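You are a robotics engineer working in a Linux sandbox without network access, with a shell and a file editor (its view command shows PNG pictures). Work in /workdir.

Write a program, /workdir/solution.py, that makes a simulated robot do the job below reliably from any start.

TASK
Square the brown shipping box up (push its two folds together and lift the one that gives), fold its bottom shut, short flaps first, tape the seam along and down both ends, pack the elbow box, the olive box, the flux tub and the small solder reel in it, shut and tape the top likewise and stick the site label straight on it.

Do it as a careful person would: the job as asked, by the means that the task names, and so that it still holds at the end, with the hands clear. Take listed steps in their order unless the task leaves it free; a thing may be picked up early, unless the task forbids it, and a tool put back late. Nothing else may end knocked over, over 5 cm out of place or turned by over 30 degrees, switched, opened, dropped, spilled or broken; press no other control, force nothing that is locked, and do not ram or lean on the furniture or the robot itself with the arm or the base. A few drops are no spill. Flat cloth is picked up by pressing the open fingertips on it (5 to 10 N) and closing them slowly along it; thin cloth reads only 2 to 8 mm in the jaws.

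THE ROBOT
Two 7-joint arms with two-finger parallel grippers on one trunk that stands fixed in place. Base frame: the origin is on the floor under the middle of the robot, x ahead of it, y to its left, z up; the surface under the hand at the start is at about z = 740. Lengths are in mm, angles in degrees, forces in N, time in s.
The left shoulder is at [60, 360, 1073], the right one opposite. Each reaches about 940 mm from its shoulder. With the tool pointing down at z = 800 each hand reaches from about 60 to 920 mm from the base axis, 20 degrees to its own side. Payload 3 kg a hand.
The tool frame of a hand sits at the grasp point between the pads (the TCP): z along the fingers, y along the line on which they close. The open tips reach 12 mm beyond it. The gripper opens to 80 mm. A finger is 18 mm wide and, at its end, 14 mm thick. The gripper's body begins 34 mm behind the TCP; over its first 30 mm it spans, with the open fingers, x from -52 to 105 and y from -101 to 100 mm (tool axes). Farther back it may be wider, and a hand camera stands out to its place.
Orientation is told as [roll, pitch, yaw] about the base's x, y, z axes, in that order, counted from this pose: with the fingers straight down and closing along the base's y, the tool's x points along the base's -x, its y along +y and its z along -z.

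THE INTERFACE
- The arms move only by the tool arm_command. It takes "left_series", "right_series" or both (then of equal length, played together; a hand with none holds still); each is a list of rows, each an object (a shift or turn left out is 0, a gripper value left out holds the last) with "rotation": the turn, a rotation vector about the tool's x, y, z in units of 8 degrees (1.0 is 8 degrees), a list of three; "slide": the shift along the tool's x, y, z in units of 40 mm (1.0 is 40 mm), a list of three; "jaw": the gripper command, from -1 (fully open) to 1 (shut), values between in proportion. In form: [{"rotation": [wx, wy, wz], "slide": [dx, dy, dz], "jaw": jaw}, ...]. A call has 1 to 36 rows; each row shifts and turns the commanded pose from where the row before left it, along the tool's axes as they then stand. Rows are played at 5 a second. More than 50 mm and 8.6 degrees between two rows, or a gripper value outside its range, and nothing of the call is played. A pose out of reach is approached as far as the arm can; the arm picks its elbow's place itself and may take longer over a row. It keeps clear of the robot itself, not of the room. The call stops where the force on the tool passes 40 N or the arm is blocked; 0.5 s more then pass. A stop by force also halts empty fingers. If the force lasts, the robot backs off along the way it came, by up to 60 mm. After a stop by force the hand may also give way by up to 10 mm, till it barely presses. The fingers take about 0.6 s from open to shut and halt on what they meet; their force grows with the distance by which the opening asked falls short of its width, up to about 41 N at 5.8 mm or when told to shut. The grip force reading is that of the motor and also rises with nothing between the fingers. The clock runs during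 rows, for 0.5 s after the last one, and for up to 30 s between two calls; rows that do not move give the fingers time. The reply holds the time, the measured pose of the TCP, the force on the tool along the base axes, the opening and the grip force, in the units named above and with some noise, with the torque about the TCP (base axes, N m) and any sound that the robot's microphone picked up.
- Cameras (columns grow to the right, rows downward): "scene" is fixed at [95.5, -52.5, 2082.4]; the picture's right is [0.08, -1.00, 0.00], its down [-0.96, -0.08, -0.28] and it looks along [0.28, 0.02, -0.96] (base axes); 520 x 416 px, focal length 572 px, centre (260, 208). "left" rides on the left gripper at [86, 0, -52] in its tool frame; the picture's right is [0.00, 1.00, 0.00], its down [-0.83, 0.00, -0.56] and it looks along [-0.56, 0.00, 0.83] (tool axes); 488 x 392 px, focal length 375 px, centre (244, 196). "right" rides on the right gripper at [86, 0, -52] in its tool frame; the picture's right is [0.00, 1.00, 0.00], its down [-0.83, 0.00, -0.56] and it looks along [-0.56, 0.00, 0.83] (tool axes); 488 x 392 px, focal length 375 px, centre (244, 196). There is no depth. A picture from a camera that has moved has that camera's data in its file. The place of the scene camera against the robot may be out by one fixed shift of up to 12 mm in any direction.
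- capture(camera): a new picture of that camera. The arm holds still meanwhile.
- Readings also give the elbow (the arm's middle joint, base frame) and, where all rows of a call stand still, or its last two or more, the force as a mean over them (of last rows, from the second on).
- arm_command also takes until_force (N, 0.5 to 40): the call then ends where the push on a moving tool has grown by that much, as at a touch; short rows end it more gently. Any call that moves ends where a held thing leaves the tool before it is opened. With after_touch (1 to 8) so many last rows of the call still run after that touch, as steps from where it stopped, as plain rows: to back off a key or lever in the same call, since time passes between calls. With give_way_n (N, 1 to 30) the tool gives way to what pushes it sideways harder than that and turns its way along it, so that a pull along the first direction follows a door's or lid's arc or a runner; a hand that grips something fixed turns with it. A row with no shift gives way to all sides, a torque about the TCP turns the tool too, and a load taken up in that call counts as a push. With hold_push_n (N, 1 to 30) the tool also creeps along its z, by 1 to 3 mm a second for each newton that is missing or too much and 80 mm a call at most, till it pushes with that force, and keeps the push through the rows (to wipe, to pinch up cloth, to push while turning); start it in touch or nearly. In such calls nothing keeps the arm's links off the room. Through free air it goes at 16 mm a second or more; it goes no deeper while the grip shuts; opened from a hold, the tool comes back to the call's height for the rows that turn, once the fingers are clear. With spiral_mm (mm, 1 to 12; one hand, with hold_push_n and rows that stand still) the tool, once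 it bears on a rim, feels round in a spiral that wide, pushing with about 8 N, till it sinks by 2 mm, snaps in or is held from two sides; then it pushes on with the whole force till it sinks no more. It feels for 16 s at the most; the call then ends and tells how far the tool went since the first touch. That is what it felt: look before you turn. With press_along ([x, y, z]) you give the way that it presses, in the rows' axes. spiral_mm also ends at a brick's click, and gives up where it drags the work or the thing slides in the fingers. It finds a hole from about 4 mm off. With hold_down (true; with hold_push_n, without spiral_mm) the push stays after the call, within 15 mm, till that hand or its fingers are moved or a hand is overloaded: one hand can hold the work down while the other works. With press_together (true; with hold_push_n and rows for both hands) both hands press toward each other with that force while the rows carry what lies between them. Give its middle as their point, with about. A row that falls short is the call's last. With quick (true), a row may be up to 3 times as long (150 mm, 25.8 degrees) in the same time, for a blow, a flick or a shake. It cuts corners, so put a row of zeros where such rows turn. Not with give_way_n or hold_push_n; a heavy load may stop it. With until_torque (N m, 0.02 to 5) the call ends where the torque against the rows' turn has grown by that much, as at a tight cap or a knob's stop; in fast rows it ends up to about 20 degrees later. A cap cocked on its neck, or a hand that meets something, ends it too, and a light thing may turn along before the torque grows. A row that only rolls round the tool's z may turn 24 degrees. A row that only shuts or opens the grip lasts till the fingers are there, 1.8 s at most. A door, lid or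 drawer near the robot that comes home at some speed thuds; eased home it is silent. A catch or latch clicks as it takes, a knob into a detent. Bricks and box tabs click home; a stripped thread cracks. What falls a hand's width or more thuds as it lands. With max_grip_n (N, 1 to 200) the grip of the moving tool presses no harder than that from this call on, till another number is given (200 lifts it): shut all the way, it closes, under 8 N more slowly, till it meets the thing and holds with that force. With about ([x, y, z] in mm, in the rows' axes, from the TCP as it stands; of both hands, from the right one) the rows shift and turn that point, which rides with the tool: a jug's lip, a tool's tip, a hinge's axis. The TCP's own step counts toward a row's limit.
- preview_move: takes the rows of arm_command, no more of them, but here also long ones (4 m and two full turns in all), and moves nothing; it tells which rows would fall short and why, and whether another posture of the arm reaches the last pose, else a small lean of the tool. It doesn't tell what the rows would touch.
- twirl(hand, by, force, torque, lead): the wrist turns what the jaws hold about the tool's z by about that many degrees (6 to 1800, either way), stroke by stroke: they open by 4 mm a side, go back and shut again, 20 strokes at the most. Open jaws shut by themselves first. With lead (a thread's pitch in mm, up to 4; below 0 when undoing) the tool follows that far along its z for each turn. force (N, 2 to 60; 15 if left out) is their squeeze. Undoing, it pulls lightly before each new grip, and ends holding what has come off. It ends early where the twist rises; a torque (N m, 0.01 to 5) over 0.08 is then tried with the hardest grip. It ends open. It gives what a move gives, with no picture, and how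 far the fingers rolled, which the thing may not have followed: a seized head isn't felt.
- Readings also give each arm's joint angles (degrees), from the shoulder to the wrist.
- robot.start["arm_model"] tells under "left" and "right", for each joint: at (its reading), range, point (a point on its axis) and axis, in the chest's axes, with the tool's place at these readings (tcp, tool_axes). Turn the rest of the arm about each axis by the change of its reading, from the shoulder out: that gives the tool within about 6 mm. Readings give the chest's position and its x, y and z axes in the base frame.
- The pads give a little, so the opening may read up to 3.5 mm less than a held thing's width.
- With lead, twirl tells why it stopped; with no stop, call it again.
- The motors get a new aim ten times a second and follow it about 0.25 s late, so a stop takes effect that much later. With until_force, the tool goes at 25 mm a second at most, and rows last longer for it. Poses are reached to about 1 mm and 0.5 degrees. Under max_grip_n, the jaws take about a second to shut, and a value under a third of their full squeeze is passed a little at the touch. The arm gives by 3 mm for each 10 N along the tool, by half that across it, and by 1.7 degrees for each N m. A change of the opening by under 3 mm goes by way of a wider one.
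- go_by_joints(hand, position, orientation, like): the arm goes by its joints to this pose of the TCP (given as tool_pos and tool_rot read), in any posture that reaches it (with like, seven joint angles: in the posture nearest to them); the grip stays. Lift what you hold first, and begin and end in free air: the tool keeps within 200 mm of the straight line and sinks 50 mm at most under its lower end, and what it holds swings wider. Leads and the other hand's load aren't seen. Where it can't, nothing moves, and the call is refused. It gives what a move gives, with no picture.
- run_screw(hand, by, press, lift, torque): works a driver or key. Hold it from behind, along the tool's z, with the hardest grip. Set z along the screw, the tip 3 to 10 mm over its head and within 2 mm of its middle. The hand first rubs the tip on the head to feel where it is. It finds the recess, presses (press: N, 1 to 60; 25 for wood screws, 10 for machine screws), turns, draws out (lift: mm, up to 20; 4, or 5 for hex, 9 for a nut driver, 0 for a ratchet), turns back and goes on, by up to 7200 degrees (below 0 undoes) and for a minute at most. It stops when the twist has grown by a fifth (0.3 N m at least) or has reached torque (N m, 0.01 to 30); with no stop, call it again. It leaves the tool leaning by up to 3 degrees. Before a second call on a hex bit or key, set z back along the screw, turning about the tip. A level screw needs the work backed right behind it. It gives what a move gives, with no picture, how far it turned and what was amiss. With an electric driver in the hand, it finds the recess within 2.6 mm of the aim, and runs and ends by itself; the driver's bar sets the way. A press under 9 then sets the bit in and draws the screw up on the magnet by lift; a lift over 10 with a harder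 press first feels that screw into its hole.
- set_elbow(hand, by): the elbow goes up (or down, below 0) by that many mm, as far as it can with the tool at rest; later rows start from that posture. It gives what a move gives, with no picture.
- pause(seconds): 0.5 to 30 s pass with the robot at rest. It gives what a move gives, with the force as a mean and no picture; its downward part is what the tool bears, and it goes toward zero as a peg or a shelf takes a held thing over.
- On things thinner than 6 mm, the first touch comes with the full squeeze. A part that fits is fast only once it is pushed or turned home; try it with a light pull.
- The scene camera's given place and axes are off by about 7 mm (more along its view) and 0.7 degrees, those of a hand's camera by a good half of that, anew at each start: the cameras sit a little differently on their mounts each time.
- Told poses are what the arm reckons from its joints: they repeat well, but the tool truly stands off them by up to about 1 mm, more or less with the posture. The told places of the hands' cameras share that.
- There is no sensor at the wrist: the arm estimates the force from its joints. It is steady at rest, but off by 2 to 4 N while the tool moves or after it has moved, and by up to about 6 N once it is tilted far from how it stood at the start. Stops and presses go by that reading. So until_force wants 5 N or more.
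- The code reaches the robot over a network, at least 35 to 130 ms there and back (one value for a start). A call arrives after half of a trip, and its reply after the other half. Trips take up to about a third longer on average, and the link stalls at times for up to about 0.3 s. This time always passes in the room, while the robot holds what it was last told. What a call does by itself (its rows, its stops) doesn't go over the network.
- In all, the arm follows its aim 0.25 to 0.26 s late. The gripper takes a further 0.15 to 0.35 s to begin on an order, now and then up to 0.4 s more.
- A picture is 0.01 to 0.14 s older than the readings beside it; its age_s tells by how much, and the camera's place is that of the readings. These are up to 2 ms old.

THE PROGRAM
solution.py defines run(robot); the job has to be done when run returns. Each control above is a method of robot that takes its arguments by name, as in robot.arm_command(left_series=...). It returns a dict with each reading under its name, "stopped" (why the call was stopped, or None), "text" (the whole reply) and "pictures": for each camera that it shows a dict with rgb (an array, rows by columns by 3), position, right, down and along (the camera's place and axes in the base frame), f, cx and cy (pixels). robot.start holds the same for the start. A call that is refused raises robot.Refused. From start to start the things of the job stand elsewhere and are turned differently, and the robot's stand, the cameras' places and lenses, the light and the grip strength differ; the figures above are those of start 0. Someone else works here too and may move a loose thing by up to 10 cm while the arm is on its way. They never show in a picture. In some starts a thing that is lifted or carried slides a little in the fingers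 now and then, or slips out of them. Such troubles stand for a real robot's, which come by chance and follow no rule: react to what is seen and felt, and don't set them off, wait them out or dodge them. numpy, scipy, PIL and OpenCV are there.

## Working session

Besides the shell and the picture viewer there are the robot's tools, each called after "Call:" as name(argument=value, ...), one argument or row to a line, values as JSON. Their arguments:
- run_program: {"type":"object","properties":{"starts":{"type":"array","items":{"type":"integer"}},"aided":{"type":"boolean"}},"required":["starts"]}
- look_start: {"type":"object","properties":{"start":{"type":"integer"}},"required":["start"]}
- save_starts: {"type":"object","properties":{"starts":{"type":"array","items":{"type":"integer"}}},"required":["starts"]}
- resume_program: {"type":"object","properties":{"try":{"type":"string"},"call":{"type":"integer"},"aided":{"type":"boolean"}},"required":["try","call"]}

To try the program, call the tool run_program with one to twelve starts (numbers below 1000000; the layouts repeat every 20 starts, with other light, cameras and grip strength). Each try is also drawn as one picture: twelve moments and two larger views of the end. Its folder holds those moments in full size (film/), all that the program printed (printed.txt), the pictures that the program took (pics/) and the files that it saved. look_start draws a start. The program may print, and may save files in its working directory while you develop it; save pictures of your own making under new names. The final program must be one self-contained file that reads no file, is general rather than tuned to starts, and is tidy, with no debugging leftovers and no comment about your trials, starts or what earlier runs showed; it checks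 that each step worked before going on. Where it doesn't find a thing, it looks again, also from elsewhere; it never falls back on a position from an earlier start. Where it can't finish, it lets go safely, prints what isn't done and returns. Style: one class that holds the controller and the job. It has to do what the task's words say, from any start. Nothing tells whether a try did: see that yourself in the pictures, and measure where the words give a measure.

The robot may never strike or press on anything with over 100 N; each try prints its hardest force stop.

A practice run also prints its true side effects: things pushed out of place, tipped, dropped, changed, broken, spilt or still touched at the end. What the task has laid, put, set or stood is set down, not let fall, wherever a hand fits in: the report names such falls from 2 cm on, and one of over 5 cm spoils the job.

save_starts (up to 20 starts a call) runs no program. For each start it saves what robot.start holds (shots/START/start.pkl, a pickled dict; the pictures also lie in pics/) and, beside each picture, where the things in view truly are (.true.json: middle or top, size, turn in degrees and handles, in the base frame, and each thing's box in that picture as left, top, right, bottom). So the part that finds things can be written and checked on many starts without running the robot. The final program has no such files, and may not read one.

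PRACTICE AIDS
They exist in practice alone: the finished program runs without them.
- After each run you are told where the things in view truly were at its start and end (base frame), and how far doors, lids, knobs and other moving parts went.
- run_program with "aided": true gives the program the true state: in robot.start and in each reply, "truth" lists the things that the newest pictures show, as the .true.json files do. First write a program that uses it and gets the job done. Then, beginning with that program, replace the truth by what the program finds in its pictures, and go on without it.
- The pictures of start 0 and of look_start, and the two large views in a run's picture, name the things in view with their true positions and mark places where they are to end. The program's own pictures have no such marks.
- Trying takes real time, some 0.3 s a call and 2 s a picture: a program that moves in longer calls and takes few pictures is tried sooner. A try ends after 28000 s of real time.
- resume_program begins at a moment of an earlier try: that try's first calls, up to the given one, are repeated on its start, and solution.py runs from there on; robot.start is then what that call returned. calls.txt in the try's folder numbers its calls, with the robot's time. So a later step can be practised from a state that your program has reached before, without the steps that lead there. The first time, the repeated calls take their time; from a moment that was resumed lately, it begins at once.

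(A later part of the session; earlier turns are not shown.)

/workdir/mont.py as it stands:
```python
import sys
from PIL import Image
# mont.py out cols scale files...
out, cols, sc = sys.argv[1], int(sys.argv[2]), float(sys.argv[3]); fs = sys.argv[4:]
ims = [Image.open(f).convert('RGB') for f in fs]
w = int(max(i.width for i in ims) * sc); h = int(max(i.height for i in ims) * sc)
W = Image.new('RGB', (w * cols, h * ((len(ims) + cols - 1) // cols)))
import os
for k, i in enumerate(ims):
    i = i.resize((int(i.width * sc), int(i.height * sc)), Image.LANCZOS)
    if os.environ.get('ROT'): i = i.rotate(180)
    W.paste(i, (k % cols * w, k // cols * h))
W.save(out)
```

```bash
cd /workdir && cat dev/p3.py
```

```text
    # ---------------------------------------------------------------- taping

    def on_gun_handle(self, tipped, lift=0, reach=GUN_REACH):
        """The right hand on the handle of the gun, which is tipped up on its roller by an angle.

        The hand starts upright and leans to meet the gun, with which it is in line from GUN_IN_LINE on.
        Its camera then faces the side of the roll that is open.
        """
        axes = turned(UP, self.gun[2])
        nose = resting(vec(GUN_ROLLER[0] + ROLLER_RADIUS, GUN_GRIP[1], 0), self.gun_rest) * (1, 1, 0)
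        grip = nose + turned((0, 1, 0), tipped) @ vec(-reach - ROLLER_RADIUS, 0, GUN_LEVEL - TABLE)
        lean = np.interp(tipped, (0, GUN_IN_LINE, 90), (0, 90 - GUN_IN_LINE, 0))
        return (vec(self.gun[0], self.gun[1], TABLE + lift) + axes @ grip,
                axes @ turned((0, 1, 0), -lean) @ turned(UP, 180 - self.gun_rest[0]) @ FINGERS_DOWN)

    def on_resting_gun(self, place, along=-65, flip=0, lift=0):
        """The upright right hand on the handle of the gun as it rests, with its camera towards the end or flipped."""
        axes = turned(UP, place[2])
        spot = resting(vec(along, GUN_GRIP[1], 0), self.gun_rest)
        return vec(place[0], place[1], lift) + axes @ spot, axes @ turned(UP, flip) @ FINGERS_DOWN

    def on_gun_roll(self, place, flip, lift=0, tilt=0):
        """The right hand across the roll of the gun, which stands on edge and is tilted onto its plate by an angle."""
        axes, side = turned(UP, place[2]), np.sign(self.gun_rest[0])
        core, lean = resting(vec(*GUN_CORE[:2], 0), self.gun_rest), turned((0, 1, 0), -self.gun_rest[1] - 8)
        edge, turn = vec(core[0], side * 27, TABLE), turned((1, 0, 0), -side * tilt)
        return (vec(place[0], place[1], lift) + axes @ (edge + turn @ (core + lean @ UP * 40 - edge)),
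                axes @ turn @ lean @ turned(UP, flip) @ FINGERS_DOWN)

    def wrist_flips(self, turn=0):
        """The ways round in which the right hand can take the resting gun and turn it by an angle."""
        yaws = {flip: wrap(self.gun[2] + flip - 30) + 30 for flip in (0, 180)}
        return [flip for flip, yaw in yaws.items() if -110 < min(yaw, yaw + turn) and max(yaw, yaw + turn) < 161]

    def holds_gun(self):
        return 17 < self.opening('right') < 38

    def grip_gun(self, squeeze, width=21):
        self.grip('right', 0, squeeze)
        if not -4 < self.opening('right') - width < 6:
            self.grip('right', min(width + 40, 80))
            raise Trouble('the tape gun was missed')

    def carry_gun(self, goal, along=-65, flip=0):
        """Moves the resting gun to another place, just clear of the table, and turns it there."""
        def above(place, lift, ahead=0):
            position, axes = self.on_resting_gun(place, along + ahead, flip, lift)
            return position, lean @ axes

        lean = self.outward_lean('right', self.on_resting_gun(self.gun, along)[0], 300)
        flat = self.gun_rest in (FACE_UP, FACE_DOWN)
        self.travel(right=above(self.gun, 110 - 40 * flat, 50), height=1000, gap=60)
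        self.move(right=[above(self.gun, 80 - 40 * flat), above(self.gun, 0)], step=10)
        self.grip_gun(200, 21 if flat else 30)
        places = (self.gun, np.append(goal[:2], self.gun[2]), goal)
        self.move(right=[above(place, 4) for place in places] + [above(goal, 0)], step=10, turn=4)
        self.gun = goal
        self.grip('right', 60)
        self.move(right=[above(goal, 80 - 40 * flat), above(goal, 110 - 40 * flat, 50)], step=25)

    def tip_gun_up(self):
        """Lifts the end of the handle in a loose grip till the gun is in line with the fingers, and grips it hard."""
        self.move(right=[self.on_gun_handle(0)], step=20)
        self.grip_gun(15)
        self.move(right=[self.on_gun_handle(angle) for angle in np.linspace(0, GUN_IN_LINE, 15)], pressing=True)
        self.grip('right', 0)
        self.roller_in_tool, self.release = vec(0, 0, GUN_REACH), self.put_gun_back

    def lay_gun_flat(self, height):
        """Takes the gun that stands on edge by its roll, and tilts it onto its plate at its berth."""
        flip = self.wrist_flips()[0]
        goal = self.gun_berth + np.sign(self.gun_rest[0]) * 60 * box_frame(self.gun, 0)[1]
        goal[2] = self.gun[2]
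        self.travel(right=self.on_gun_roll(self.gun, flip, 70), gap=80)
        self.move(right=[self.on_gun_roll(self.gun, flip)], step=6, until_force=10)
        self.grip_gun(200, 53)
        self.move(right=[self.on_gun_roll(self.gun, flip, 40)], step=15)
        self.travel(right=self.on_gun_roll(goal, flip, 40), height=height)
        self.move(right=[self.on_gun_roll(goal, flip, 2, tilt) for tilt in range(0, 51, 10)], step=10, turn=4)
        self.gun = self.gun_berth
        self.grip('right', 80)
        self.withdraw(5, right=-self.aim['right'][1][:, 2] * 50)
        self.withdraw(right=UP * 80)

    def slide_gun(self, shift):
        """Draws the gun along the table with the fingertips pressed on its roll."""
        roll = resting(GUN_ROLL, self.gun_rest)
        top = np.append(outline(roll, self.gun).mean(0), roll[:, 2].max())
        off_middle = 20 * (self.gun_rest in (FACE_UP, FACE_DOWN))
        poses = [touching(top, turned(UP, yaw) @ turned((0, 1, 0), -12) @ FINGERS_DOWN, (-off_middle, 0, 12))
                 for yaw in range(-90, 151, 15)]
        pose = max(poses, key=lambda pose: self.clearance(pose, 30, [self.box_obstacle()]))
        self.travel(right=shifted(pose, UP * 25), gap=30)
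        self.attempt(right=[shifted(pose, -UP * 20)], step=3, until_force=6)
        pressed = shifted(self.pose('right'), -UP * 3)
        self.move(right=[pressed, shifted(pressed, np.append(shift, 0))], step=5)
        self.move(right=[shifted(self.aim['right'], UP * 40)], step=10, pressing=True)
        self.gun = self.gun + np.append(shift, 0)

    def drag_gun(self, shift, turn=0):
        """Shifts and turns the resting gun by that part of its handle at which the hand has most room."""
        roll = resting(GUN_ROLL, self.gun_rest)
        obstacles = [self.box_obstacle(), (outline(roll, self.gun), roll[:, 2].max() - 10)]

        def room(grip):
            return min(self.clearance(self.on_resting_gun(self.gun, *grip), 60, obstacles), 12)

        grip = max(((along, flip) for along in (-65, -95, -125) for flip in self.wrist_flips(turn)), key=room)
        if room(grip) > 3:
            self.carry_gun(self.gun + np.append(shift, turn), *grip)
        else:
            self.slide_gun((0, 80 * np.sign(self.gun[1] - self.box[1])))

    def recover_gun(self):
        """Finds the gun and, if it has fallen, brings it back to its berth and lays it face up. Tells if it had."""
        for moves in range(9):
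            self.find_gun()
            way_back, turn = (self.gun_berth - self.gun)[:2], wrap(self.gun_berth[2] - self.gun[2])
            astray = np.linalg.norm(way_back) > 120 or abs(turn) > 35
            if self.gun_rest == FACE_UP and not astray:
                return moves > 0
            flat, side = self.gun_rest in (FACE_UP, FACE_DOWN), np.sign(self.gun[1] - self.box[1])
            past_box = self.gun[1] < self.box[1] - HALF_U - 40
            poses = [self.on_gun_handle(angle) for angle in (0, 20, 40)] if flat else [self.on_gun_roll(self.gun, 0)]
            cramped = min(self.clearance(pose, 60, [self.box_obstacle()]) for pose in poses) < 10
            if flat and astray and past_box:
                self.drag_gun(way_back, np.clip(turn, -90, 90))
            elif cramped or (flat and astray and side < 0):
                self.drag_gun((0, side * 80))
            elif flat:
                self.travel(right=self.on_gun_handle(0, 70), gap=60)
                self.tip_gun_up()
                self.put_gun_back(1100 if past_box else 1300)
            else:
                self.lay_gun_flat(900 if past_box else 1100)
        raise Trouble('the tape gun could not be laid straight')

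    def gun_lies_well(self, place, margin=0):
        """Whether a place for the gun suits the arm that picks it up and leaves room for the work on the box."""
        grip = outline(np.array([GUN_GRIP]), place)[0]
        return (math.dist(grip, SHOULDER['right']) > NEAREST_GRIP + margin and -35 < place[2] < 12
                and all(depth_in(self.elbow_room, point) < -margin for point in outline(GUN_BODY, place)))

    def ready_gun(self):
        """Unless the gun lies well, carries it to the nearest free place that does."""
        if self.gun_lies_well(self.gun):
            return
        covered = outline(GUN_BODY, self.gun)

        def cost(place):
            points = [(x, y, TABLE) for x, y in outline(GUN_BODY, place) if depth_in(covered, (x, y)) < -30]
            table = self.sample(self.view['colours']['table'], np.reshape(points, (-1, 3)))
            return math.hypot(*(place - self.gun_home)[:2] * (2, 1)) + 40 * np.sum(table < 0)

        places = [vec(self.gun_home[0] + dx, self.gun_home[1] + dy, np.clip(self.gun_home[2], -25, 5))
                  for dx in (-20, 0, 20, 40) for dy in range(0, -200, -10)]
        places = [place for place in places if self.gun_lies_well(place, 10)]
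        if not places:
            raise Trouble('there is no room for the tape gun')
        self.carry_gun(min(places, key=cost))
        self.find_gun()

    def take_gun(self):
        """Picks the gun up, so that it hangs in line with the fingers, and measures it."""
        self.ready_gun()
        self.gun_berth = self.gun
        self.reach('right', self.on_gun_handle(0, 260, GUN_REACH - 70), ELBOW_WIDE)
        self.move(right=[self.on_gun_handle(0, 70, GUN_REACH - 70)], gap=60)
        if not self.still_there('right', LYING_GUN, self.gun):
            raise Trouble('the tape gun has been moved')
        self.tip_gun_up()
        upright = shifted(self.on_gun_handle(90), -110 * box_frame(self.gun, 0)[2])
        self.move(right=[self.on_gun_handle(GUN_IN_LINE, 15), shifted(upright, UP * 12)], step=25)
        if self.attempt(right=[shifted(upright, -UP * 20)], step=2, until_force=6):
            raise Trouble('the tape gun did not touch the table')
        reach = self.pose('right')[0][2] - TABLE - ROLLER_RADIUS
        self.move(right=[shifted(upright, UP * 60)], step=20)
        self.sight_gun(reach)

    def sight_gun(self, reach=None):
        """Measures by the red core of its roll how the gun sits in the fingers.

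        The first time, its reach from the fingers to the roller's axis has to be given. Later on it can only
        have slid outwards.
        """
        view = self.look('right')
        position, axes = self.pose('right')
        self.handle_width = self.opening('right')
        mask = cv2.morphologyEx((view['colours']['red'] > 0).astype(np.uint8), cv2.MORPH_CLOSE, np.ones((3, 3)))
        for border in cv2.findContours(mask, cv2.RETR_EXTERNAL, cv2.CHAIN_APPROX_NONE)[0]:
            left, top, width, height = cv2.boundingRect(border)
            if 95 < width < 190 and 20 < height < 110 and 60 < left < 190 and top > 0:
                break
        else:
            raise Trouble('the tape gun sits askew in the fingers')
        middle, size, _ = cv2.fitEllipse(border)
        eye = (view['position'] - position) @ axes
        ray = view['axes'] @ np.append(middle - view['middle'], view['focal']) @ axes / max(size)
        core_to_roller = vec(*GUN_ROLLER) - GUN_CORE
        if reach is not None:
            self.core_depth = reach - core_to_roller[0] - eye[2]
            self.core_size = self.core_depth / ray[2]
        core = eye + ray * max(self.core_size, self.core_depth / ray[2])
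        core[1] = GUN_GRIP[1] - GUN_CORE[1]
        self.gun_in_tool = turned((0, 1, 0), math.degrees(math.atan2(core[0] - GUN_CORE[2], core[2]))) @ GUN_HANGING
        self.roller_in_tool = core + self.gun_in_tool @ core_to_roller

    def put_gun_back(self, height=1100):
        """Stands the gun on its roller at its berth and lays it down in a loose grip."""
        if not self.holds_gun():
            return
        self.gun, self.gun_rest, reach = self.gun_berth, FACE_UP, self.roller_in_tool[2]
        self.travel(right=self.on_gun_handle(GUN_IN_LINE, 25, reach), height=height)
        self.attempt(right=[self.on_gun_handle(GUN_IN_LINE, -3, reach)], step=4, until_force=6)
        self.grip('right', 0, 15)
        self.move(right=[self.on_gun_handle(angle, 0, reach) for angle in np.linspace(GUN_IN_LINE - 3, 0, 18)])
        self.grip('right', 60)
        self.release = None
        self.move(right=[self.on_gun_handle(0, 70, reach - 70)], step=25)

    def on_roller(self, top, along, height, lean=0, across=0):
        """The right hand that puts the axis of the gun's roller at a place by the box's top."""
        middle, u, v = box_frame(self.box, top)
        nose, back = u * sind(lean) - UP * cosd(lean), -u * cosd(lean) - UP * sind(lean)
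        axes = np.column_stack([nose, back, np.cross(nose, back)]) @ self.gun_in_tool.T
        return touching(middle + u * along + UP * height + v * across, axes, self.roller_in_tool)

    def on_seam(self, top, height, back=0):
        """The open left hand with a finger on each long flap, leaning away from where the tape starts."""
        middle, u, v = box_frame(self.box, top + height)
        along = (u * cosd(125) + v * sind(125)) * sind(47) - UP * cosd(47)
        return touching(middle + u * (40 - back / 3) - v * (back + 4), tool_axes(along, UP), (-9, 0, 12))

    def on_left_end(self, top, height):
        """The open left hand on the top at its left end, a finger on each side of the tape."""
        middle, u, _ = box_frame(self.box, top + height)
        return touching(middle - u * 85, tool_axes(u * sind(30) - UP * cosd(30), -u), (9, 0, 12))

    def roll(self, top, *places, **options):
        self.move(right=[self.on_roller(top, *place) for place in places], **options)

    def roller_lift(self):
        """How far the arm has given way upwards at the roller."""
        (position, axes), (aim, aimed_axes) = self.pose('right'), self.aim['right']
        return (position - aim + (axes - aimed_axes) @ self.roller_in_tool)[2]

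    def prised(self):
        """The angle by which the gun has tilted in the fingers, as told by how far it has prised them open."""
        return max(self.opening('right') - self.handle_width, 0) / GAP_PER_DEGREE

    def roller_place(self, top, side):
        """Where the roller truly is, along the seam and in height, while it bears on the wall at one side."""
        middle, u, v = box_frame(self.box, top)
        position, axes = self.pose('right')
        tilt = abs(side) * PADS_GIVE + self.prised()
        roller = position + turned(v, -side * tilt) @ axes @ self.roller_in_tool - middle
        return roller @ u, roller[2]

    def bear_on_wall(self, top, side, height, push):
        """Goes to a height on an end wall while pushing so much deeper.

        The fingers cannot hold much against the gun's long lever. On the left wall the hand leans to make up
        for what they yield; on the right wall the gun lies level, and a weak grip jabs it so that its mass helps.
        """
        middle, u, v = box_frame(self.box, top)
        along, now = self.roller_place(top, side)
        position, axes = self.aim['right']
        nose, roller = axes @ self.gun_in_tool[:, 0], middle + u * along + UP * now
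        lean = END_LEAN if side > 0 else max(3, self.prised() - 6)
        turn = turned(v, math.degrees(math.atan2(nose @ u, -nose[2])) - lean)
        goal = roller + turn @ (position - roller) + UP * (height - now) - side * push * u, turn @ axes
        if side > 0 and (self.readings['right_finger_force'] < WEAK_GRIP or self.prised() > 2):
            self.move(right=[shifted(goal, u * out) for out in (18, 18, 18, -6, 0)], pressing=True)
        else:
            self.move(right=[goal], step=4, pressing=True)

    def stick_on_wall(self, top, side, height, push, rips):
        """Pushes the roller deeper step by step, till the tape has been heard more than so many times."""
        unloaded = self.force('right')
        self.bear_on_wall(top, side, height, push)
        while (self.rips <= rips and self.prised() < MOST_PRISED and abs(self.force('right') - unloaded)[1] < 9
               and side * self.roller_place(top, side)[0] > ROLLER_ON_WALL - 15):
            self.bear_on_wall(top, side, height, push)

    def jab_left_wall(self, top, height):
        """Strikes the roller on the left wall till the tape is heard; each blow lets the gun slide down a little."""
        rips = self.rips
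        for _ in range(3):
            self.roll(top, *((depth - ROLLER_ON_WALL, height, 3) for depth in (-11, -11, -11, 38, 8)),
                      step=100, pressing=True, quick=True)
            self.roller_in_tool[2] += JAB_SLIDE
            if self.rips > rips:
                break

    def sight_seam(self, top):
        """Corrects the place of the box by its seam, which shows as a dark line in one picture with the gun."""
        self.sight_gun()
        middle, u, v = box_frame(self.box, top - 1)
        pivot = middle - u * 66

        def darkness(line):
            across, turn = line
            points = pivot + v * across + np.outer(np.arange(-45, 46, 3), turned(UP, turn) @ u)
            on, *beside = (self.sample(self.view['brightness'], points + v * aside) for aside in (0, -3, 3))
            return np.clip(np.min(beside, 0) - on, -0.3, 0.3).mean()

        lines = [(across, turn) for across in np.arange(-24, 24, 0.5) for turn in np.arange(-6, 6, 0.5)]
        across, turn = max(lines, key=darkness)
        if darkness((across, turn)) > 0.03:
            self.box = np.append((pivot + v * across + turned(UP, turn) @ u * 66)[:2], self.box[2] + turn)

    def start_tape(self, top):
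        """Presses the tape on the left wall and rolls it up onto the top, while the left hand holds the flaps shut."""
        wall, rips = -ROLLER_ON_WALL, self.rips
        self.roll(top, (wall - 15, 0, 3), (wall - 10, -TAIL, 3), step=25)
        feeble = self.readings['right_finger_force'] < FEEBLE_GRIP
        if feeble:
            self.jab_left_wall(top, -TAIL)
        else:
            self.roll(top, (wall + 8, -TAIL, 3), step=4, pressing=True)
            self.stick_on_wall(top, -1, -TAIL, 6, rips)
        if self.rips == rips:
            raise Trouble('the tape does not stick')
        if feeble:
            self.roll(top, (wall + 8, -10, 3), step=8, pressing=True)
            self.jab_left_wall(top, -10)
        else:
            self.bear_on_wall(top, -1, -28, 5)
            self.stick_on_wall(top, -1, -6, 4, self.rips)
        wall = max(wall, self.roller_place(top, -1)[0])
        self.roll(top, (wall + 4, -5), (wall + 4, 30), step=8, pressing=True)
        landing = wall + 30 + GUN_REACH * sind(self.prised())
        self.roll(top, (landing, 30), (landing, 24), step=8, pressing=True)
        for height in range(21, 0, -3):
            self.roll(top, (landing, height), step=3, pressing=True)
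            if self.roller_lift() > 3:
                break
        else:
            raise Trouble('the tape gun did not get onto the top')
        self.roller_in_tool[2] += self.roller_place(top, 0)[1] - ROLLER_RADIUS - 0.5

    def tape_seam(self, top):
        """Rolls along the seam with the handle about above the roller, so that the push does not tilt the gun."""
        self.roll(top, (-60, 8, -5), (0, 7.5, -10), (60, 7, -15), step=10, pressing=True)
        behind = 60 - self.roller_place(top, -1)[0]
        self.roll(top, (102 + behind, 6, -18), step=10, pressing=True)

    def end_tape(self, top):
        """Rolls the tape over the right edge and down the wall, and cuts it by raising the gun's handle."""
        wall = ROLLER_ON_WALL
        self.roll(top, (HALF_U + 6, 7, -18), (wall + 6, 11, -18), step=4, pressing=True)
        self.roll(top, (wall + 10, 10, -40), (wall + 10, 2, END_LEAN), step=10, turn=4)
        self.bear_on_wall(top, 1, -12, 2)
        self.stick_on_wall(top, 1, -28, 3, self.rips)
        self.stick_on_wall(top, 1, -TAIL - 2, 2, self.rips)
        wall = self.roller_place(top, 1)[0]
        self.roll(top, (wall - 8, -TAIL, -41), step=6, turn=3, pressing=True)
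        self.roll(top, (wall + 65, -TAIL, -37), step=10, pressing=True)

    def run_tape(self, top):
        """Rolls the tape up the left wall, along the seam and down the right wall, and cuts it there."""
        ready = self.on_roller(top, 350, 110, 0, 25)
        self.move(right=[(np.append((self.pose('right')[0][:2] + ready[0][:2]) / 2, 1230), self.aim['right'][1]), ready])
        self.travel(left=self.on_seam(top, 70, 110), height=top + 130, gap=80)
        self.swing('left', self.on_seam(top, 70, 110), like=ELBOW_BACK)
        self.move([self.on_seam(top, 45, 110)])
        self.release = lambda: self.break_off_taping(top)
        self.roll(top, (220, 85, -20, 25), (-ROLLER_ON_WALL - 25, 85, -20, 25), (-ROLLER_ON_WALL - 25, 40))
        self.move([self.on_seam(top, 70, 60), self.on_seam(top, 70)], step=30)
        self.move([self.on_seam(top, 20), self.on_seam(top, -8)], step=10)
        self.sight_seam(top)
        self.start_tape(top)
        self.move([self.on_seam(top, 25), self.on_seam(top, 25, 110)], step=20)
        self.tape_seam(top)
        self.move([self.on_seam(top, 60, 150), shifted(self.on_left_end(top, 60), vec(-100, 60, 0)),
                   self.on_left_end(top, 30), self.on_left_end(top, 10)])
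        self.move([self.on_left_end(top, -5.5)], step=2)
        self.end_tape(top)
        self.roll(top, (ROLLER_ON_WALL + 120, 20, -20))
        self.release = self.put_gun_back
        self.move([self.on_left_end(top, 40)], step=20)
        self.go_home('left')

    def break_off_taping(self, top):
        """Takes the gun off the box while that is still held, then the left hand, and puts the gun back."""
        side = np.sign(self.roller_place(top, 0)[0])
        _, u, v = box_frame(self.box, top)
        if self.roller_place(top, 0)[1] < 5:
            self.withdraw(8, right=u * side * (30 + GUN_REACH * sind(self.prised()) * (side < 0)))
        self.withdraw(right=UP * max(40 - self.roller_place(top, 0)[1], 0))
        if self.pose('left')[0][2] < top + 50:
            for height in (40, 95):
                self.withdraw(left=UP * (top + height - self.pose('left')[0][2]))
            self.withdraw(left=-v * 110 - u * 40)
        along = self.roller_place(top, 0)[0]
        self.attempt(right=[self.on_roller(top, min(along, 220), 95, -20, 25), self.on_roller(top, 220, 95, -20, 25),
                            self.on_roller(top, 300, 95, -10)])
        self.release = self.put_gun_back
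        self.put_gun_back()

    def tape_holds(self, top):
        """Looks from both ends whether the tape runs along the whole seam and down both walls."""
        middle, u, v = box_frame(self.box, top)
        seam = [middle + u * along for along in range(-105, 106, 15)]
        along_seam, down_walls = [], []
        self.go_home('right')
        for hand, side in zip(HANDS, (-1, 1)):
            axes = tool_axes(-UP * cosd(12) - side * u * sind(12), side * u)
            self.travel(**{hand: touching(middle + side * u * 300 + UP * 200, axes, CAMERA_IN_TOOL)}, gap=80)
            view = self.look(hand)
            points = np.array(seam + [middle + side * u * HALF_U - UP * depth for depth in (12, 22, 32)])
            warmth = [self.sample(view['warmth'], points + v * across) for across in (-14, 14, -55, 55)]
            taped = np.max(warmth[:2], 0) - np.mean(warmth[2:], 0) > 0.18
            along_seam.append(taped[:len(seam)])
            down_walls.append(taped[len(seam):])
        self.go_home()
        return np.any(along_seam, 0).all() and np.all(down_walls)

    def restore_box(self, top):
        """Slides the box back to the work place between both hands, if it has been pushed away. Tells if it had."""
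        def beside(place, half, lift=0):
            middle, u, _ = box_frame(place, top - 22 + lift)
            return [touching(middle - side * u * half, tool_axes(side * u * sind(35) - UP * cosd(35), -side * u),
                             (-9, 0, 12)) for side in (1, -1)]

        if math.dist(self.box[:2], self.work_place[:2]) < 35 and abs(self.box[2]) < 12:
            return False
        self.go_home()
        self.travel(*beside(self.box, HALF_U + 25, 100), gap=80)
        self.move_both([beside(self.box, HALF_U + 25), beside(self.box, HALF_U + 8)], step=20)
        self.release = lambda: self.withdraw(5, left=vec(0, 25, 0), right=vec(0, -25, 0))
        self.move_both([beside(place, HALF_U - 5) for place in np.linspace(self.box, self.work_place, 5)],
                       step=5, pressing=True)
        self.box, self.release = self.work_place, None
        self.move_both([beside(self.box, HALF_U + 25), beside(self.box, HALF_U + 25, 100)], step=15, pressing=True)
        self.go_home()
        return True

    def tape(self, top, folded, shut):
        taped = self.find_box(folded, shut)
        if self.recover_gun():
            self.find_box(folded, shut)
        if self.restore_box(top):
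            self.find_box(folded, shut)
        if taped and self.tape_holds(top):
            return
        self.take_gun()
        self.run_tape(top)
        self.put_gun_back()
        self.expect_box(shut, folded)
        if not self.tape_holds(top):
            raise Trouble('the tape does not run the whole way')

    def tape_bottom(self):
        self.tape(TOP_INVERTED, carton(2, (88, 52), (0, 0)), carton(2, (90, 90), (0, 0)))
        self.recover_gun()
        self.go_home()

    def tape_top(self):
        self.tape(TOP_UPRIGHT, carton(0, (90, 90), (88, 52)), carton(0, (90, 90), (90, 90)))

    def return_gun(self):
        """Brings the gun back to its own place, if it had to be moved to be picked up."""
        self.recover_gun()
        if math.dist(self.gun[:2], self.gun_home[:2]) > 28 or abs(wrap(self.gun[2] - self.gun_home[2])) > 15:
            self.carry_gun(self.gun_home)
            self.find_gun()
        self.go_home()
```

```bash
cd /workdir && cat dev/p5.py dev/p9.py dev/harness.py dev/off.py
```

```text
    # ---------------------------------------------------------------- labelling

    def on_label(self, back, up):
        """The right hand, one finger above the other, at the end of the label that juts out of the feeder."""
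        middle, u, v = box_frame(self.label, LABEL_LEVEL + up)
        return touching(middle + v * (17 - LABEL_LENGTH / 2 - back),
                        tool_axes(v * cosd(35) - UP * sind(35), -u), (0, 0, 12))

    def laying_label(self, slope, tilt, free_length, back=0, up=0):
        """The right hand with the label, which slopes down to where its far end belongs on the near flap."""
        middle, u, v = box_frame(self.box, TOP_UPRIGHT + 2 + up)
        far_end = middle + v * LABEL_ACROSS + u * (LABEL_LENGTH / 2 + 5 - back)
        return touching(far_end + free_length * (UP * sind(slope) - u * cosd(slope)),
                        tool_axes(u * cosd(tilt) - UP * sind(tilt), v), (0, 0, 12))

    def lay_label(self):
        """Peels the label off the feeder and lays it on the near flap, far end first."""
        self.go_home()
        self.find_box(carton(0, (90, 90), (90, 90)))
        self.go_home('right')
        self.find_label()
        self.travel(left=(vec(*HOME['left']) + (-50, 180, 0), FINGERS_DOWN))
        self.travel(right=(vec(520, -100, 1100), FINGERS_DOWN), gap=30)
        self.swing('right', (vec(520, -50, 1080), self.on_label(0, 0)[1]), like=REACHING_AHEAD)
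        self.move(right=[self.on_label(40, 150), self.on_label(40, 30)], step=30)
        self.move(right=[self.on_label(25, 2), self.on_label(0, 2), self.on_label(-2, 11)], step=8)
        self.grip('right', 0)
        self.move(right=[self.on_label(0, 30), self.on_label(5, 60), self.on_label(20, 110)], step=5)
        self.travel(right=self.laying_label(44, 35, 97, up=25), height=980)
        arc = ((44, 35, 97), (36, 40, 96), (28, 45, 95), (20, 50, 95), (13, 54, 94), (8, 56, 93))
        self.move(right=[self.laying_label(*stage) for stage in arc], step=3, turn=2)
        self.move(right=[self.laying_label(*arc[-1], -4, 4)], step=4, gap=12)
        self.pause(0.5)
        self.move(right=[self.laying_label(*arc[-1], *away) for away in ((10, 8), (25, 15), (45, 40))], step=4)

    def check_label(self):
        middle, _, v = box_frame(self.box, TOP_UPRIGHT)
        expected = middle + v * LABEL_ACROSS
        self.travel(right=self.viewpoint('right', expected, 330), gap=42)
        place, match = self.fit(self.look('right'), label_sheet(TOP_UPRIGHT), (*expected[:2], self.box[2] + 90))
        if match < 0.5:
            raise Trouble('the label is not on the box')
        return place - (0, 0, 90)

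    def press_label(self):
        """Presses the label down with both fingertips, spot by spot."""
        middle, u, v = box_frame(self.check_label(), TOP_UPRIGHT + 12)
        axes = tool_axes(-UP, -v)
        self.travel(right=(middle + UP * 12, axes), gap=42)
        self.attempt(right=[(middle - UP * 8, axes)], step=2, until_force=6)
        middle[2] = self.pose('right')[0][2]
        for across in (0, -24, 24):
            spots = [middle + v * across + u * along for along in (21, 7, -7, -21)]
            self.move(right=[(middle + UP * 6, axes)] + [(spot + UP * height, axes) for spot in spots
                                                         for height in (6, 3, 1, -1, -3, -5, -5, -5, 6, 6)], step=25)
        self.move(right=[shifted(self.aim['right'], UP * 60)])
        self.check_label()

    # ---------------------------------------------------------------- the job

    def steps(self):
        return [('find the things', self.survey),
                ('square the box up', self.square_up),
                ('turn its bottom up', lambda: self.quarter_turn(1, self.work_place)),
                ('fold its bottom shut', self.fold_bottom),
                ('tape its bottom', self.tape_bottom),
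                ('turn it on its side', lambda: self.quarter_turn(2, self.lying_place)),
                ('turn it upright', lambda: self.quarter_turn(3, self.work_place)),
                ('spread its flaps', self.spread_flaps),
                *((f'pack the {name}', lambda name=name: self.pack(name)) for name in ITEMS),
                ('fold its top shut', self.fold_top),
                ('tape its top', self.tape_top),
                ('lay the label on', self.lay_label),
                ('press the label down', self.press_label),
                ('return the tape gun', self.return_gun)]

    def succeeds(self, action):
        try:
            action()
        except (Trouble, self.robot.Refused) as trouble:
            print(f'Trouble: {trouble}')
            return False
        return True

    def persist(self, step):
        """Does a step, and after trouble lets go and begins it again, which starts with a new look."""
        for _ in range(ATTEMPTS):
            if self.succeeds(step):
                return True
            if not (self.succeeds(self.let_go) or self.succeeds(self.let_go)):
                break
        return False

    def work(self):
        steps = self.steps()
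        for number, (_, step) in enumerate(steps):
            if not self.persist(step):
                print('Not done:', ', '.join(name for name, _ in steps[number:]))
                return
        print('The box is packed, taped and labelled.')


def run(robot):
    Packer(robot).work()

# ======== development harness ========
import pickle, base64, sys, traceback
np.set_printoptions(suppress=True, precision=1, linewidth=200)
class Counted:
    def __init__(s, r): s.r = r; s.n = 0; s.start = r.start; s.Refused = r.Refused
    def __getattr__(s, k):
        def f(**kw):
            s.n += 1; return getattr(s.r, k)(**kw)
        return f
class Dev(Packer):
    truth = {}
    def heard(self): return ' '.join(line for line in self.readings['text'].splitlines() if line.startswith('heard'))
    def where(s): return [f'{f.name}:{f.lineno}' for f in traceback.extract_stack() if f.name not in ('where', 'roll', 'attempt', 'move', 'move_both', 'note', 'log')][-1]
    def log(s, *a): print(f'[{s.robot.n} {s.where()}]', *a)
    def note(s, reply):
        super().note(reply)
        for l in reply['text'].splitlines():
            if (l.startswith('heard') and 'rip' not in l) or 'leant' in l or 'out of reach' in l: s.log(l[:260])
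        if reply.get('stopped'): s.log('STOP', reply['stopped'].replace('the force on the tool changed by as much as was asked; the commanded pose now l', 'touch#').split('#')[0][:110], s.pose('left')[0], s.pose('right')[0])
        for h in HANDS:
            q = np.array(reply.get(h + '_joint angles', [0, 0, 0, 90, 0, 90, 0]))
            m = np.minimum(q - vec(-164, -99, -164, 6, -164, -33, -209), vec(164, 99, 164, 174, 164, 179, 119) - q).min()
            if m < 8 and np.abs(q - getattr(s, 'q' + h, 0)).max() > 8: s.log('LIMIT', h, q); setattr(s, 'q' + h, q)
        if 'out of reach' in reply['text'] or VERBOSE > 1: s.log(*[vec(*reply[h + k]).round().astype(int) for h in HANDS for k in ('_tool_pos', '_joint angles', '_elbow')])
        return reply
    def attempt(s, *a, **k):
        r = super().attempt(*a, **k)
        if k.get('pressing') and VERBOSE and 'tape' not in s.where() and 'wall' not in s.where(): s.log('F', s.force('left'), s.force('right'), s.opening('left'), s.opening('right'))
        return r
    def swing(s, h, *a, **k):
        q = vec(*s.readings[h + '_joint angles']); super().swing(h, *a, **k); s.log('swing', h, q.round(), vec(*s.readings[h + '_joint angles']).round())
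    def capture(s, hand):
        r = s.robot.capture(camera=hand); s.truth = {t['name'].replace('brown shipping ', ''): t for t in r.get('truth') or []}
        return r['pictures'][hand]
    def find(s, name, *a, **k):
        p = super().find(name, *a, **k); T = s.truth
        ang = ' '.join(''.join(w[0] for w in k.split()[1:]) + '=%.0f' % v['now'] for k, v in sorted(T.items()) if 'now' in v and abs(v['now']) > 0.6) if name == 'box' else ''
        t = T.get({'box': 'box inside', 'label': 'site label', 'tape gun': 'red tape gun'}.get(name, name), {})
        print(f'[{s.robot.n}] found', name, *p, *(['true', t.get('top', t.get('centre')), t.get('yaw'), ang] if t else [])); return p
    def sight_gun(s, reach=None):
        super().sight_gun(reach); s.log('gun reach', reach and round(reach, 1), s.roller_in_tool, 'grip', s.readings['right_finger_force'])
    def sight_seam(s, top):
        b = s.box; super().sight_seam(top); s.log('seam', s.box - b, 'true', s.truth.get('box inside', {}).get('top'), s.box)
    def align_camera(s, h, *a):
        super().align_camera(h, *a); s.log('aligned', h, np.degrees(s.sight_error[h]).round(2))
    def still_there(s, hand, shape, place):
        r = super().still_there(hand, shape, place); t, c = s.agreement(s.view, shape, place); p = s.fit(s.view, shape, place)[0]
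        s.log('still' if r else 'MOVED', 'match %.2f gain %.2f' % (t / max(c, 1), (s.agreement(s.view, shape, p)[0] - t) / max(c, 1)), p - place)
        return r
    def succeeds(s, action):
        try: action()
        except (Trouble, s.robot.Refused) as e:
            print('TROUBLE', f'[{s.robot.n}]', str(e)[:110], *[f'{f.name}:{f.lineno}' for f in traceback.extract_tb(e.__traceback__) if f.name not in ('<lambda>', 'move', 'move_both', 'attempt', 'roll')][1:]); return False
        return True
    def check_label(s):
        r = super().check_label(); s.log('label', r, s.box, s.truth.get('site label')); return r
    def roll(s, top, *places, **k):
        super().roll(top, *places, **k)
        position, axes = s.pose('right'); m, u, v = box_frame(s.box, top); q = position + axes @ s.roller_in_tool - m
        s.log('roller', vec(*places[-1]), vec(q @ u, q[2], q @ v), s.opening('right'), s.force('right'), s.force('left'), s.heard()[7:])
    def bear_on_wall(s, top, side, *a):
        r = super().bear_on_wall(top, side, *a); s.log('   wall', a, vec(*s.roller_place(top, side)), 'pry %.1f' % s.prised(), s.force('right'), s.heard()[7:]); return r
    def work(s):
        steps = s.steps(); first = 0
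        if STATE:
            first, s.robot.n, state = pickle.loads(base64.b64decode(STATE)); s.__dict__.update(state); s.release = None; s.lost_at = None; s.gun_berth = s.gun if s.gun_berth is None else s.gun_berth
        for i, (name, step) in list(enumerate(steps + [('end', None)]))[first:]:
            state = {k: v for k, v in s.__dict__.items() if k not in ('robot', 'readings', 'truth', 'view')}
            pickle.dump((i, s.robot.n, state), open(f'state{i}.pkl', 'wb'))
            if step is None or i > LAST: print('DONE'); break
            print(f'== {i} {name} (call {s.robot.n})')
            if not s.persist(step): print('GAVE UP', name); return
            if i == 0: print('box', s.box, 'gun', s.gun, 'label', s.label, 'work', s.work_place, 'mount', *s.mount_error.values())
import builtins
LOG = open('log.txt', 'w')
def print(*a):
    builtins.print(*a, file=LOG, flush=True)
    if str(a[0]).startswith(('TROUBLE', 'DONE', 'GAVE')): builtins.print(*a)
def run(robot):
    Dev(Counted(robot)).work()
# offline helpers: load saved pictures as views
import sys, json, pickle, numpy as np, cv2, glob, os
os.chdir('/workdir')
src=''.join(open(f).read() for f in sorted(glob.glob('dev/p[1-9].py')))
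exec(src)
np.set_printoptions(suppress=True, precision=1, linewidth=200)
def packer(state=None):
    s=Packer.__new__(Packer); s.mount_error={h:np.zeros(3) for h in HANDS}; s.sight_error={h:np.zeros(2) for h in HANDS}; s.colour_cast={h:np.zeros(2) for h in HANDS}
    if state: s.__dict__.update(pickle.load(open(state,'rb'))[2])
    return s
def picture(f):
    j=json.load(open(f[:-4]+'.json')); j=j.get('camera',j) if isinstance(j.get('camera'),dict) else j
    j['rgb']=cv2.imread(f)[...,::-1].copy(); return j
def draw(s,f,view,shape,origin,axes,im=None):
    im=cv2.imread(f) if im is None else im
    for c,ps in shape.items():
        for p in ps:
            cv2.polylines(im,[cv2.convexHull(np.round(s.pixels(view,p@axes.T+origin)*16).astype(np.int32))],True,(255,255,0),1,cv2.LINE_AA,4)
    return im
```

```bash
cd /workdir && ls runs/131_start178 runs/131_start178/pics | tr '\n' ' ' ; echo; grep -nE -A40 '^== 14' runs/131_start178/log.txt | cut -c1-200 | head -50; sed -n '385,415p' runs/131_start178/calls.txt | cut -c1-220
```

```text
runs/131_start178: calls.txt film film.png log.txt pics printed.txt solution.py state0.pkl state1.pkl state10.pkl state11.pkl state12.pkl state13.pkl state14.pkl state15.pkl state2.pkl state3.pkl state4.pkl state5.pkl state6.pkl state7.pkl state8.pkl state9.pkl  runs/131_start178/pics: 000_left.json 000_left.png 000_right.json 000_right.png 000_scene.json 000_scene.png 002_left.json 002_left.png 003_right.json 003_right.png 006_left.json 006_left.png 007_right.json 007_right.png 009_right.json 009_right.png 012_right.json 012_right.png 014_right.json 014_right.png 018_left.json 018_left.png 021_left.json 021_left.png 023_left.json 023_left.png 027_right.json 027_right.png 030_right.json 030_right.png 040_right.json 040_right.png 043_right.json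 043_right.png 046_right.json 046_right.png 065_right.json 065_right.png 068_right.json 068_right.png 085_right.json 085_right.png 087_right.json 087_right.png 106_right.json 106_right.png 109_right.json 109_right.png 111_right.json 111_right.png 115_right.json 115_right.png 124_right.json 124_right.png 133_right.json 133_right.png 174_right.json 174_right.png 178_left.json 178_left.png 180_right.json 180_right.png 183_right.json 183_right.png 186_right.json 186_right.png 201_right.json 201_right.png 203_right.json 203_right.png 219_right.json 219_right.png 221_right.json 221_right.png 229_right.json 229_right.png 232_left.json 232_left.png 234_left.json 234_left.png 254_right.json 254_right.png 257_left.json 257_left.png 259_left.json 259_left.png 269_right.json 269_right.png 272_left.json 272_left.png 274_left.json 274_left.png 288_right.json 288_right.png 298_right.json 298_right.png 301_left.json 301_left.png 303_left.json 303_left.png 317_right.json 317_right.png 320_left.json 320_left.png 322_left.json 322_left.png 335_right.json 335_right.png 338_left.json 338_left.png 340_left.json 340_left.png 353_right.json 353_right.png 369_right.json 369_right.png 371_right.json 371_right.png 374_right.json 374_right.png 377_right.json 377_right.png 385_right.json 385_right.png 394_right.json 394_right.png 432_right.json 432_right.png 435_left.json 435_left.png 438_right.json 438_right.png 442_right.json 442_right.png 445_left.json 445_left.png 460_right.json 460_right.png 467_right.json 467_right.png 474_right.json 474_right.png 481_right.json 481_right.png 
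146:== 14 lay the label on (call 387)
147-[390] found box [ 487.5 -158.2    0.8] 0
148-[393] found label [672.8 217.2   3.6] 0
149-[396 swing:1688] swing right [ 45.  -5. -15. 120.  -1.  65.  30.] [  26.  -10.    9.  138.  -88.   24. -162.]
150-== 15 press the label down (call 405)
151-TROUBLE [407] the label is not on the box press_label:1598 check_label:1713 check_label:1593
152-[410 swing:1688] swing left [ 31. -32. -18. 136. -10.  74.  18.] [  3. -30.   5. 136.   2.  73.   6.]
153-[412 swing:1688] swing right [-10. -26.  -9. 134.  -4.  73. -16.] [ -7. -26. -10. 133.  -5.  73. -15.]
154-TROUBLE [414] the label is not on the box press_label:1598 check_label:1713 check_label:1593
155-[417 swing:1688] swing left [  3. -30.   4. 136.   2.  73.   6.] [  3. -30.   4. 136.   2.  73.   6.]
156-[419 swing:1688] swing right [ -7. -26. -11. 133.  -5.  73. -16.] [ -7. -26. -11. 133.  -5.  73. -16.]
157-TROUBLE [421] the label is not on the box press_label:1598 check_label:1713 check_label:1593
158-[424 swing:1688] swing left [  3. -30.   4. 136.   2.  73.   6.] [  3. -30.   4. 136.   2.  73.   6.]
159-[426 swing:1688] swing right [ -7. -26. -11. 133.  -5.  73. -16.] [ -7. -26. -11. 133.  -5.  73. -16.]
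160-TROUBLE [428] the label is not on the box press_label:1598 check_label:1713 check_label:1593
161-[431 swing:1688] swing left [  3. -30.   4. 136.   2.  73.   6.] [  3. -30.   4. 136.   2.  73.   6.]
162-[433 swing:1688] swing right [ -7. -26. -11. 133.  -5.  73. -16.] [ -7. -26. -11. 133.  -5.  73. -15.]
163-GAVE UP press the label down
385 961.6 s arm_command
386 961.7 s capture
387 965.7 s arm_command
388 967.9 s arm_command
389 971.3 s arm_command
390 971.4 s capture
391 975.0 s arm_command
392 977.4 s arm_command
393 977.5 s capture
394 981.4 s arm_command
395 985.1 s arm_command
396 990.6 s go_by_joints
397 994.0 s arm_command
398 996.5 s arm_command
399 998.5 s arm_command
400 1003.5 s arm_command
401 1008.3 s arm_command
402 1015.1 s arm_command
403 1016.6 s arm_command
404 1017.7 s pause
405 1021.8 s arm_command
406 1028.4 s arm_command
407 1028.5 s capture
408 1029.8 s arm_command
409 1032.0 s arm_command
410 1033.5 s go_by_joints
411 1036.9 s arm_command
412 1037.9 s go_by_joints
413 1041.3 s arm_command
414 1041.3 s capture
415 1042.6 s arm_command
```

```bash
cd /workdir && ls runs/131_start185/pics | tr '\n' ' ' ; echo; grep -nE -A40 '^== 13' runs/131_start185/log.txt | cut -c1-200 | head -50
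```

```text
000_left.json 000_left.png 000_right.json 000_right.png 000_scene.json 000_scene.png 002_left.json 002_left.png 003_right.json 003_right.png 006_left.json 006_left.png 007_right.json 007_right.png 009_right.json 009_right.png 012_right.json 012_right.png 015_right.json 015_right.png 019_left.json 019_left.png 021_left.json 021_left.png 024_left.json 024_left.png 028_right.json 028_right.png 031_right.json 031_right.png 042_right.json 042_right.png 044_right.json 044_right.png 047_right.json 047_right.png 066_right.json 066_right.png 069_right.json 069_right.png 087_right.json 087_right.png 089_right.json 089_right.png 110_right.json 110_right.png 112_right.json 112_right.png 114_right.json 114_right.png 118_right.json 118_right.png 127_right.json 127_right.png 136_right.json 136_right.png 178_right.json 178_right.png 181_left.json 181_left.png 183_right.json 183_right.png 186_right.json 186_right.png 190_right.json 190_right.png 204_right.json 204_right.png 206_right.json 206_right.png 222_right.json 222_right.png 224_right.json 224_right.png 232_right.json 232_right.png 235_left.json 235_left.png 237_left.json 237_left.png 250_right.json 250_right.png 253_left.json 253_left.png 256_left.json 256_left.png 269_right.json 269_right.png 272_left.json 272_left.png 274_left.json 274_left.png 287_right.json 287_right.png 290_left.json 290_left.png 292_left.json 292_left.png 305_right.json 305_right.png 321_right.json 321_right.png 324_right.json 324_right.png 326_right.json 326_right.png 329_right.json 329_right.png 337_right.json 337_right.png 347_right.json 347_right.png 349_right.json 349_right.png 351_right.json 351_right.png 361_right.json 361_right.png 363_right.json 363_right.png 365_right.json 365_right.png 367_right.json 367_right.png 369_right.json 369_right.png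 371_right.json 371_right.png 373_right.json 373_right.png 375_right.json 375_right.png 377_right.json 377_right.png 379_right.json 379_right.png 388_right.json 388_right.png 390_right.json 390_right.png 392_right.json 392_right.png 394_right.json 394_right.png 396_right.json 396_right.png 398_right.json 398_right.png 400_right.json 400_right.png 402_right.json 402_right.png 404_right.json 404_right.png 406_right.json 406_right.png 408_right.json 408_right.png 416_right.json 416_right.png 418_right.json 418_right.png 420_right.json 420_right.png 422_right.json 422_right.png 424_right.json 424_right.png 426_right.json 426_right.png 428_right.json 428_right.png 430_right.json 430_right.png 432_right.json 432_right.png 434_right.json 434_right.png 436_right.json 436_right.png 
98:== 13 tape its top (call 276)
99-[278] found box [ 485.3 -198.9   -0.2] 0
100-[280] found tape gun [ 458.7 -634.9    5.4] 0
101-[281 swing:1688] swing right [-22. -15. -12. 125.  -2.  85.   2.] [  41.  -53.  -72.  136.  -52.   75. -188.]
102-[283 still_there:1705] still match 0.74 gain 0.08 [ 3.7 -1.2 -0.6]
103-[289 take_gun:1106] STOP stopped in row 9 (right hand): touch [ 451.9  299.2 1150.2] [ 533.  -645.  1020.7]
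104-[291 sight_gun:1698] gun reach 268.1 [-22.7  32.5 265.4] grip 30.1
105-[292 run_tape:1295] heard: thud
106-[293 travel:351] STOP stopped in row 1 (right hand): the held thing left the tool; the commanded pose is now the measured one [ 451.8  299.2 1150.2] [ 510.  -516.1 1221.8]
107-TROUBLE [293] what was held slipped out of the fingers tape_top:1392 tape:1380 run_tape:1296 travel:351
108-[296 swing:1688] swing left [ -7. -31.  13. 136.   7.  74.   2.] [  3. -30.   5. 136.   2.  73.   6.]
109-[298 swing:1688] swing right [ 13. -30. -27. 133. -14.  74.  -7.] [ -8. -27. -10. 134.  -5.  73. -15.]
110-[300] found box [ 485.8 -198.5   -0.1] 0
111-[304] found tape gun [ 622.3 -407.8  203.4] 1
112-TROUBLE [331] the tape gun was not found tape_top:1392 tape:1373 recover_gun:1049 find_gun:613 find:1693 find:592
113-[334 swing:1688] swing left [  3. -30.   5. 136.   2.  73.   6.] [  3. -30.   5. 136.   2.  73.   6.]
114-[336 swing:1688] swing right [-66. -34.  38. 133.  21.  76. -38.] [ -8. -27. -10. 134.  -5.  72. -15.]
115-[337 swing:1688] swing right [ -8. -27. -10. 134.  -5.  72. -15.] [ -8. -27. -10. 134.  -5.  72. -15.]
116-[339] found box [ 486.1 -198.2   -0.4] 0
117-TROUBLE [359] the tape gun was not found tape_top:1392 tape:1373 recover_gun:1049 find_gun:613 find:1693 find:592
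118-[362 swing:1688] swing left [  3. -30.   5. 136.   2.  73.   6.] [  3. -30.   5. 136.   2.  73.   6.]
119-[364 swing:1688] swing right [ -9. -26. -10. 133.  -4.  73. -16.] [ -9. -26. -10. 133.  -4.  73. -16.]
120-[366] found box [ 485.9 -197.7   -0.3] 0
121-TROUBLE [386] the tape gun was not found tape_top:1392 tape:1373 recover_gun:1049 find_gun:613 find:1693 find:592
122-[389 swing:1688] swing left [  3. -30.   5. 136.   2.  73.   6.] [  3. -30.   5. 136.   2.  73.   6.]
123-[391 swing:1688] swing right [ -9. -26.  -9. 133.  -4.  73. -16.] [ -9. -26.  -9. 133.  -4.  73. -16.]
124-GAVE UP tape its top
```

```bash
cd /workdir && P=runs/131_start178/pics && python3 mont.py v/a.png 3 0.9 $P/442_right.png $P/445_left.png $P/460_right.png $P/467_right.png $P/474_right.png $P/481_right.png && P=runs/131_start185/pics && python3 mont.py v/b.png 4 0.7 $P/347_right.png $P/349_right.png $P/351_right.png $P/361_right.png $P/363_right.png $P/365_right.png $P/367_right.png $P/369_right.png $P/371_right.png $P/373_right.png $P/375_right.png $P/377_right.png
```

```text
(no output)
```

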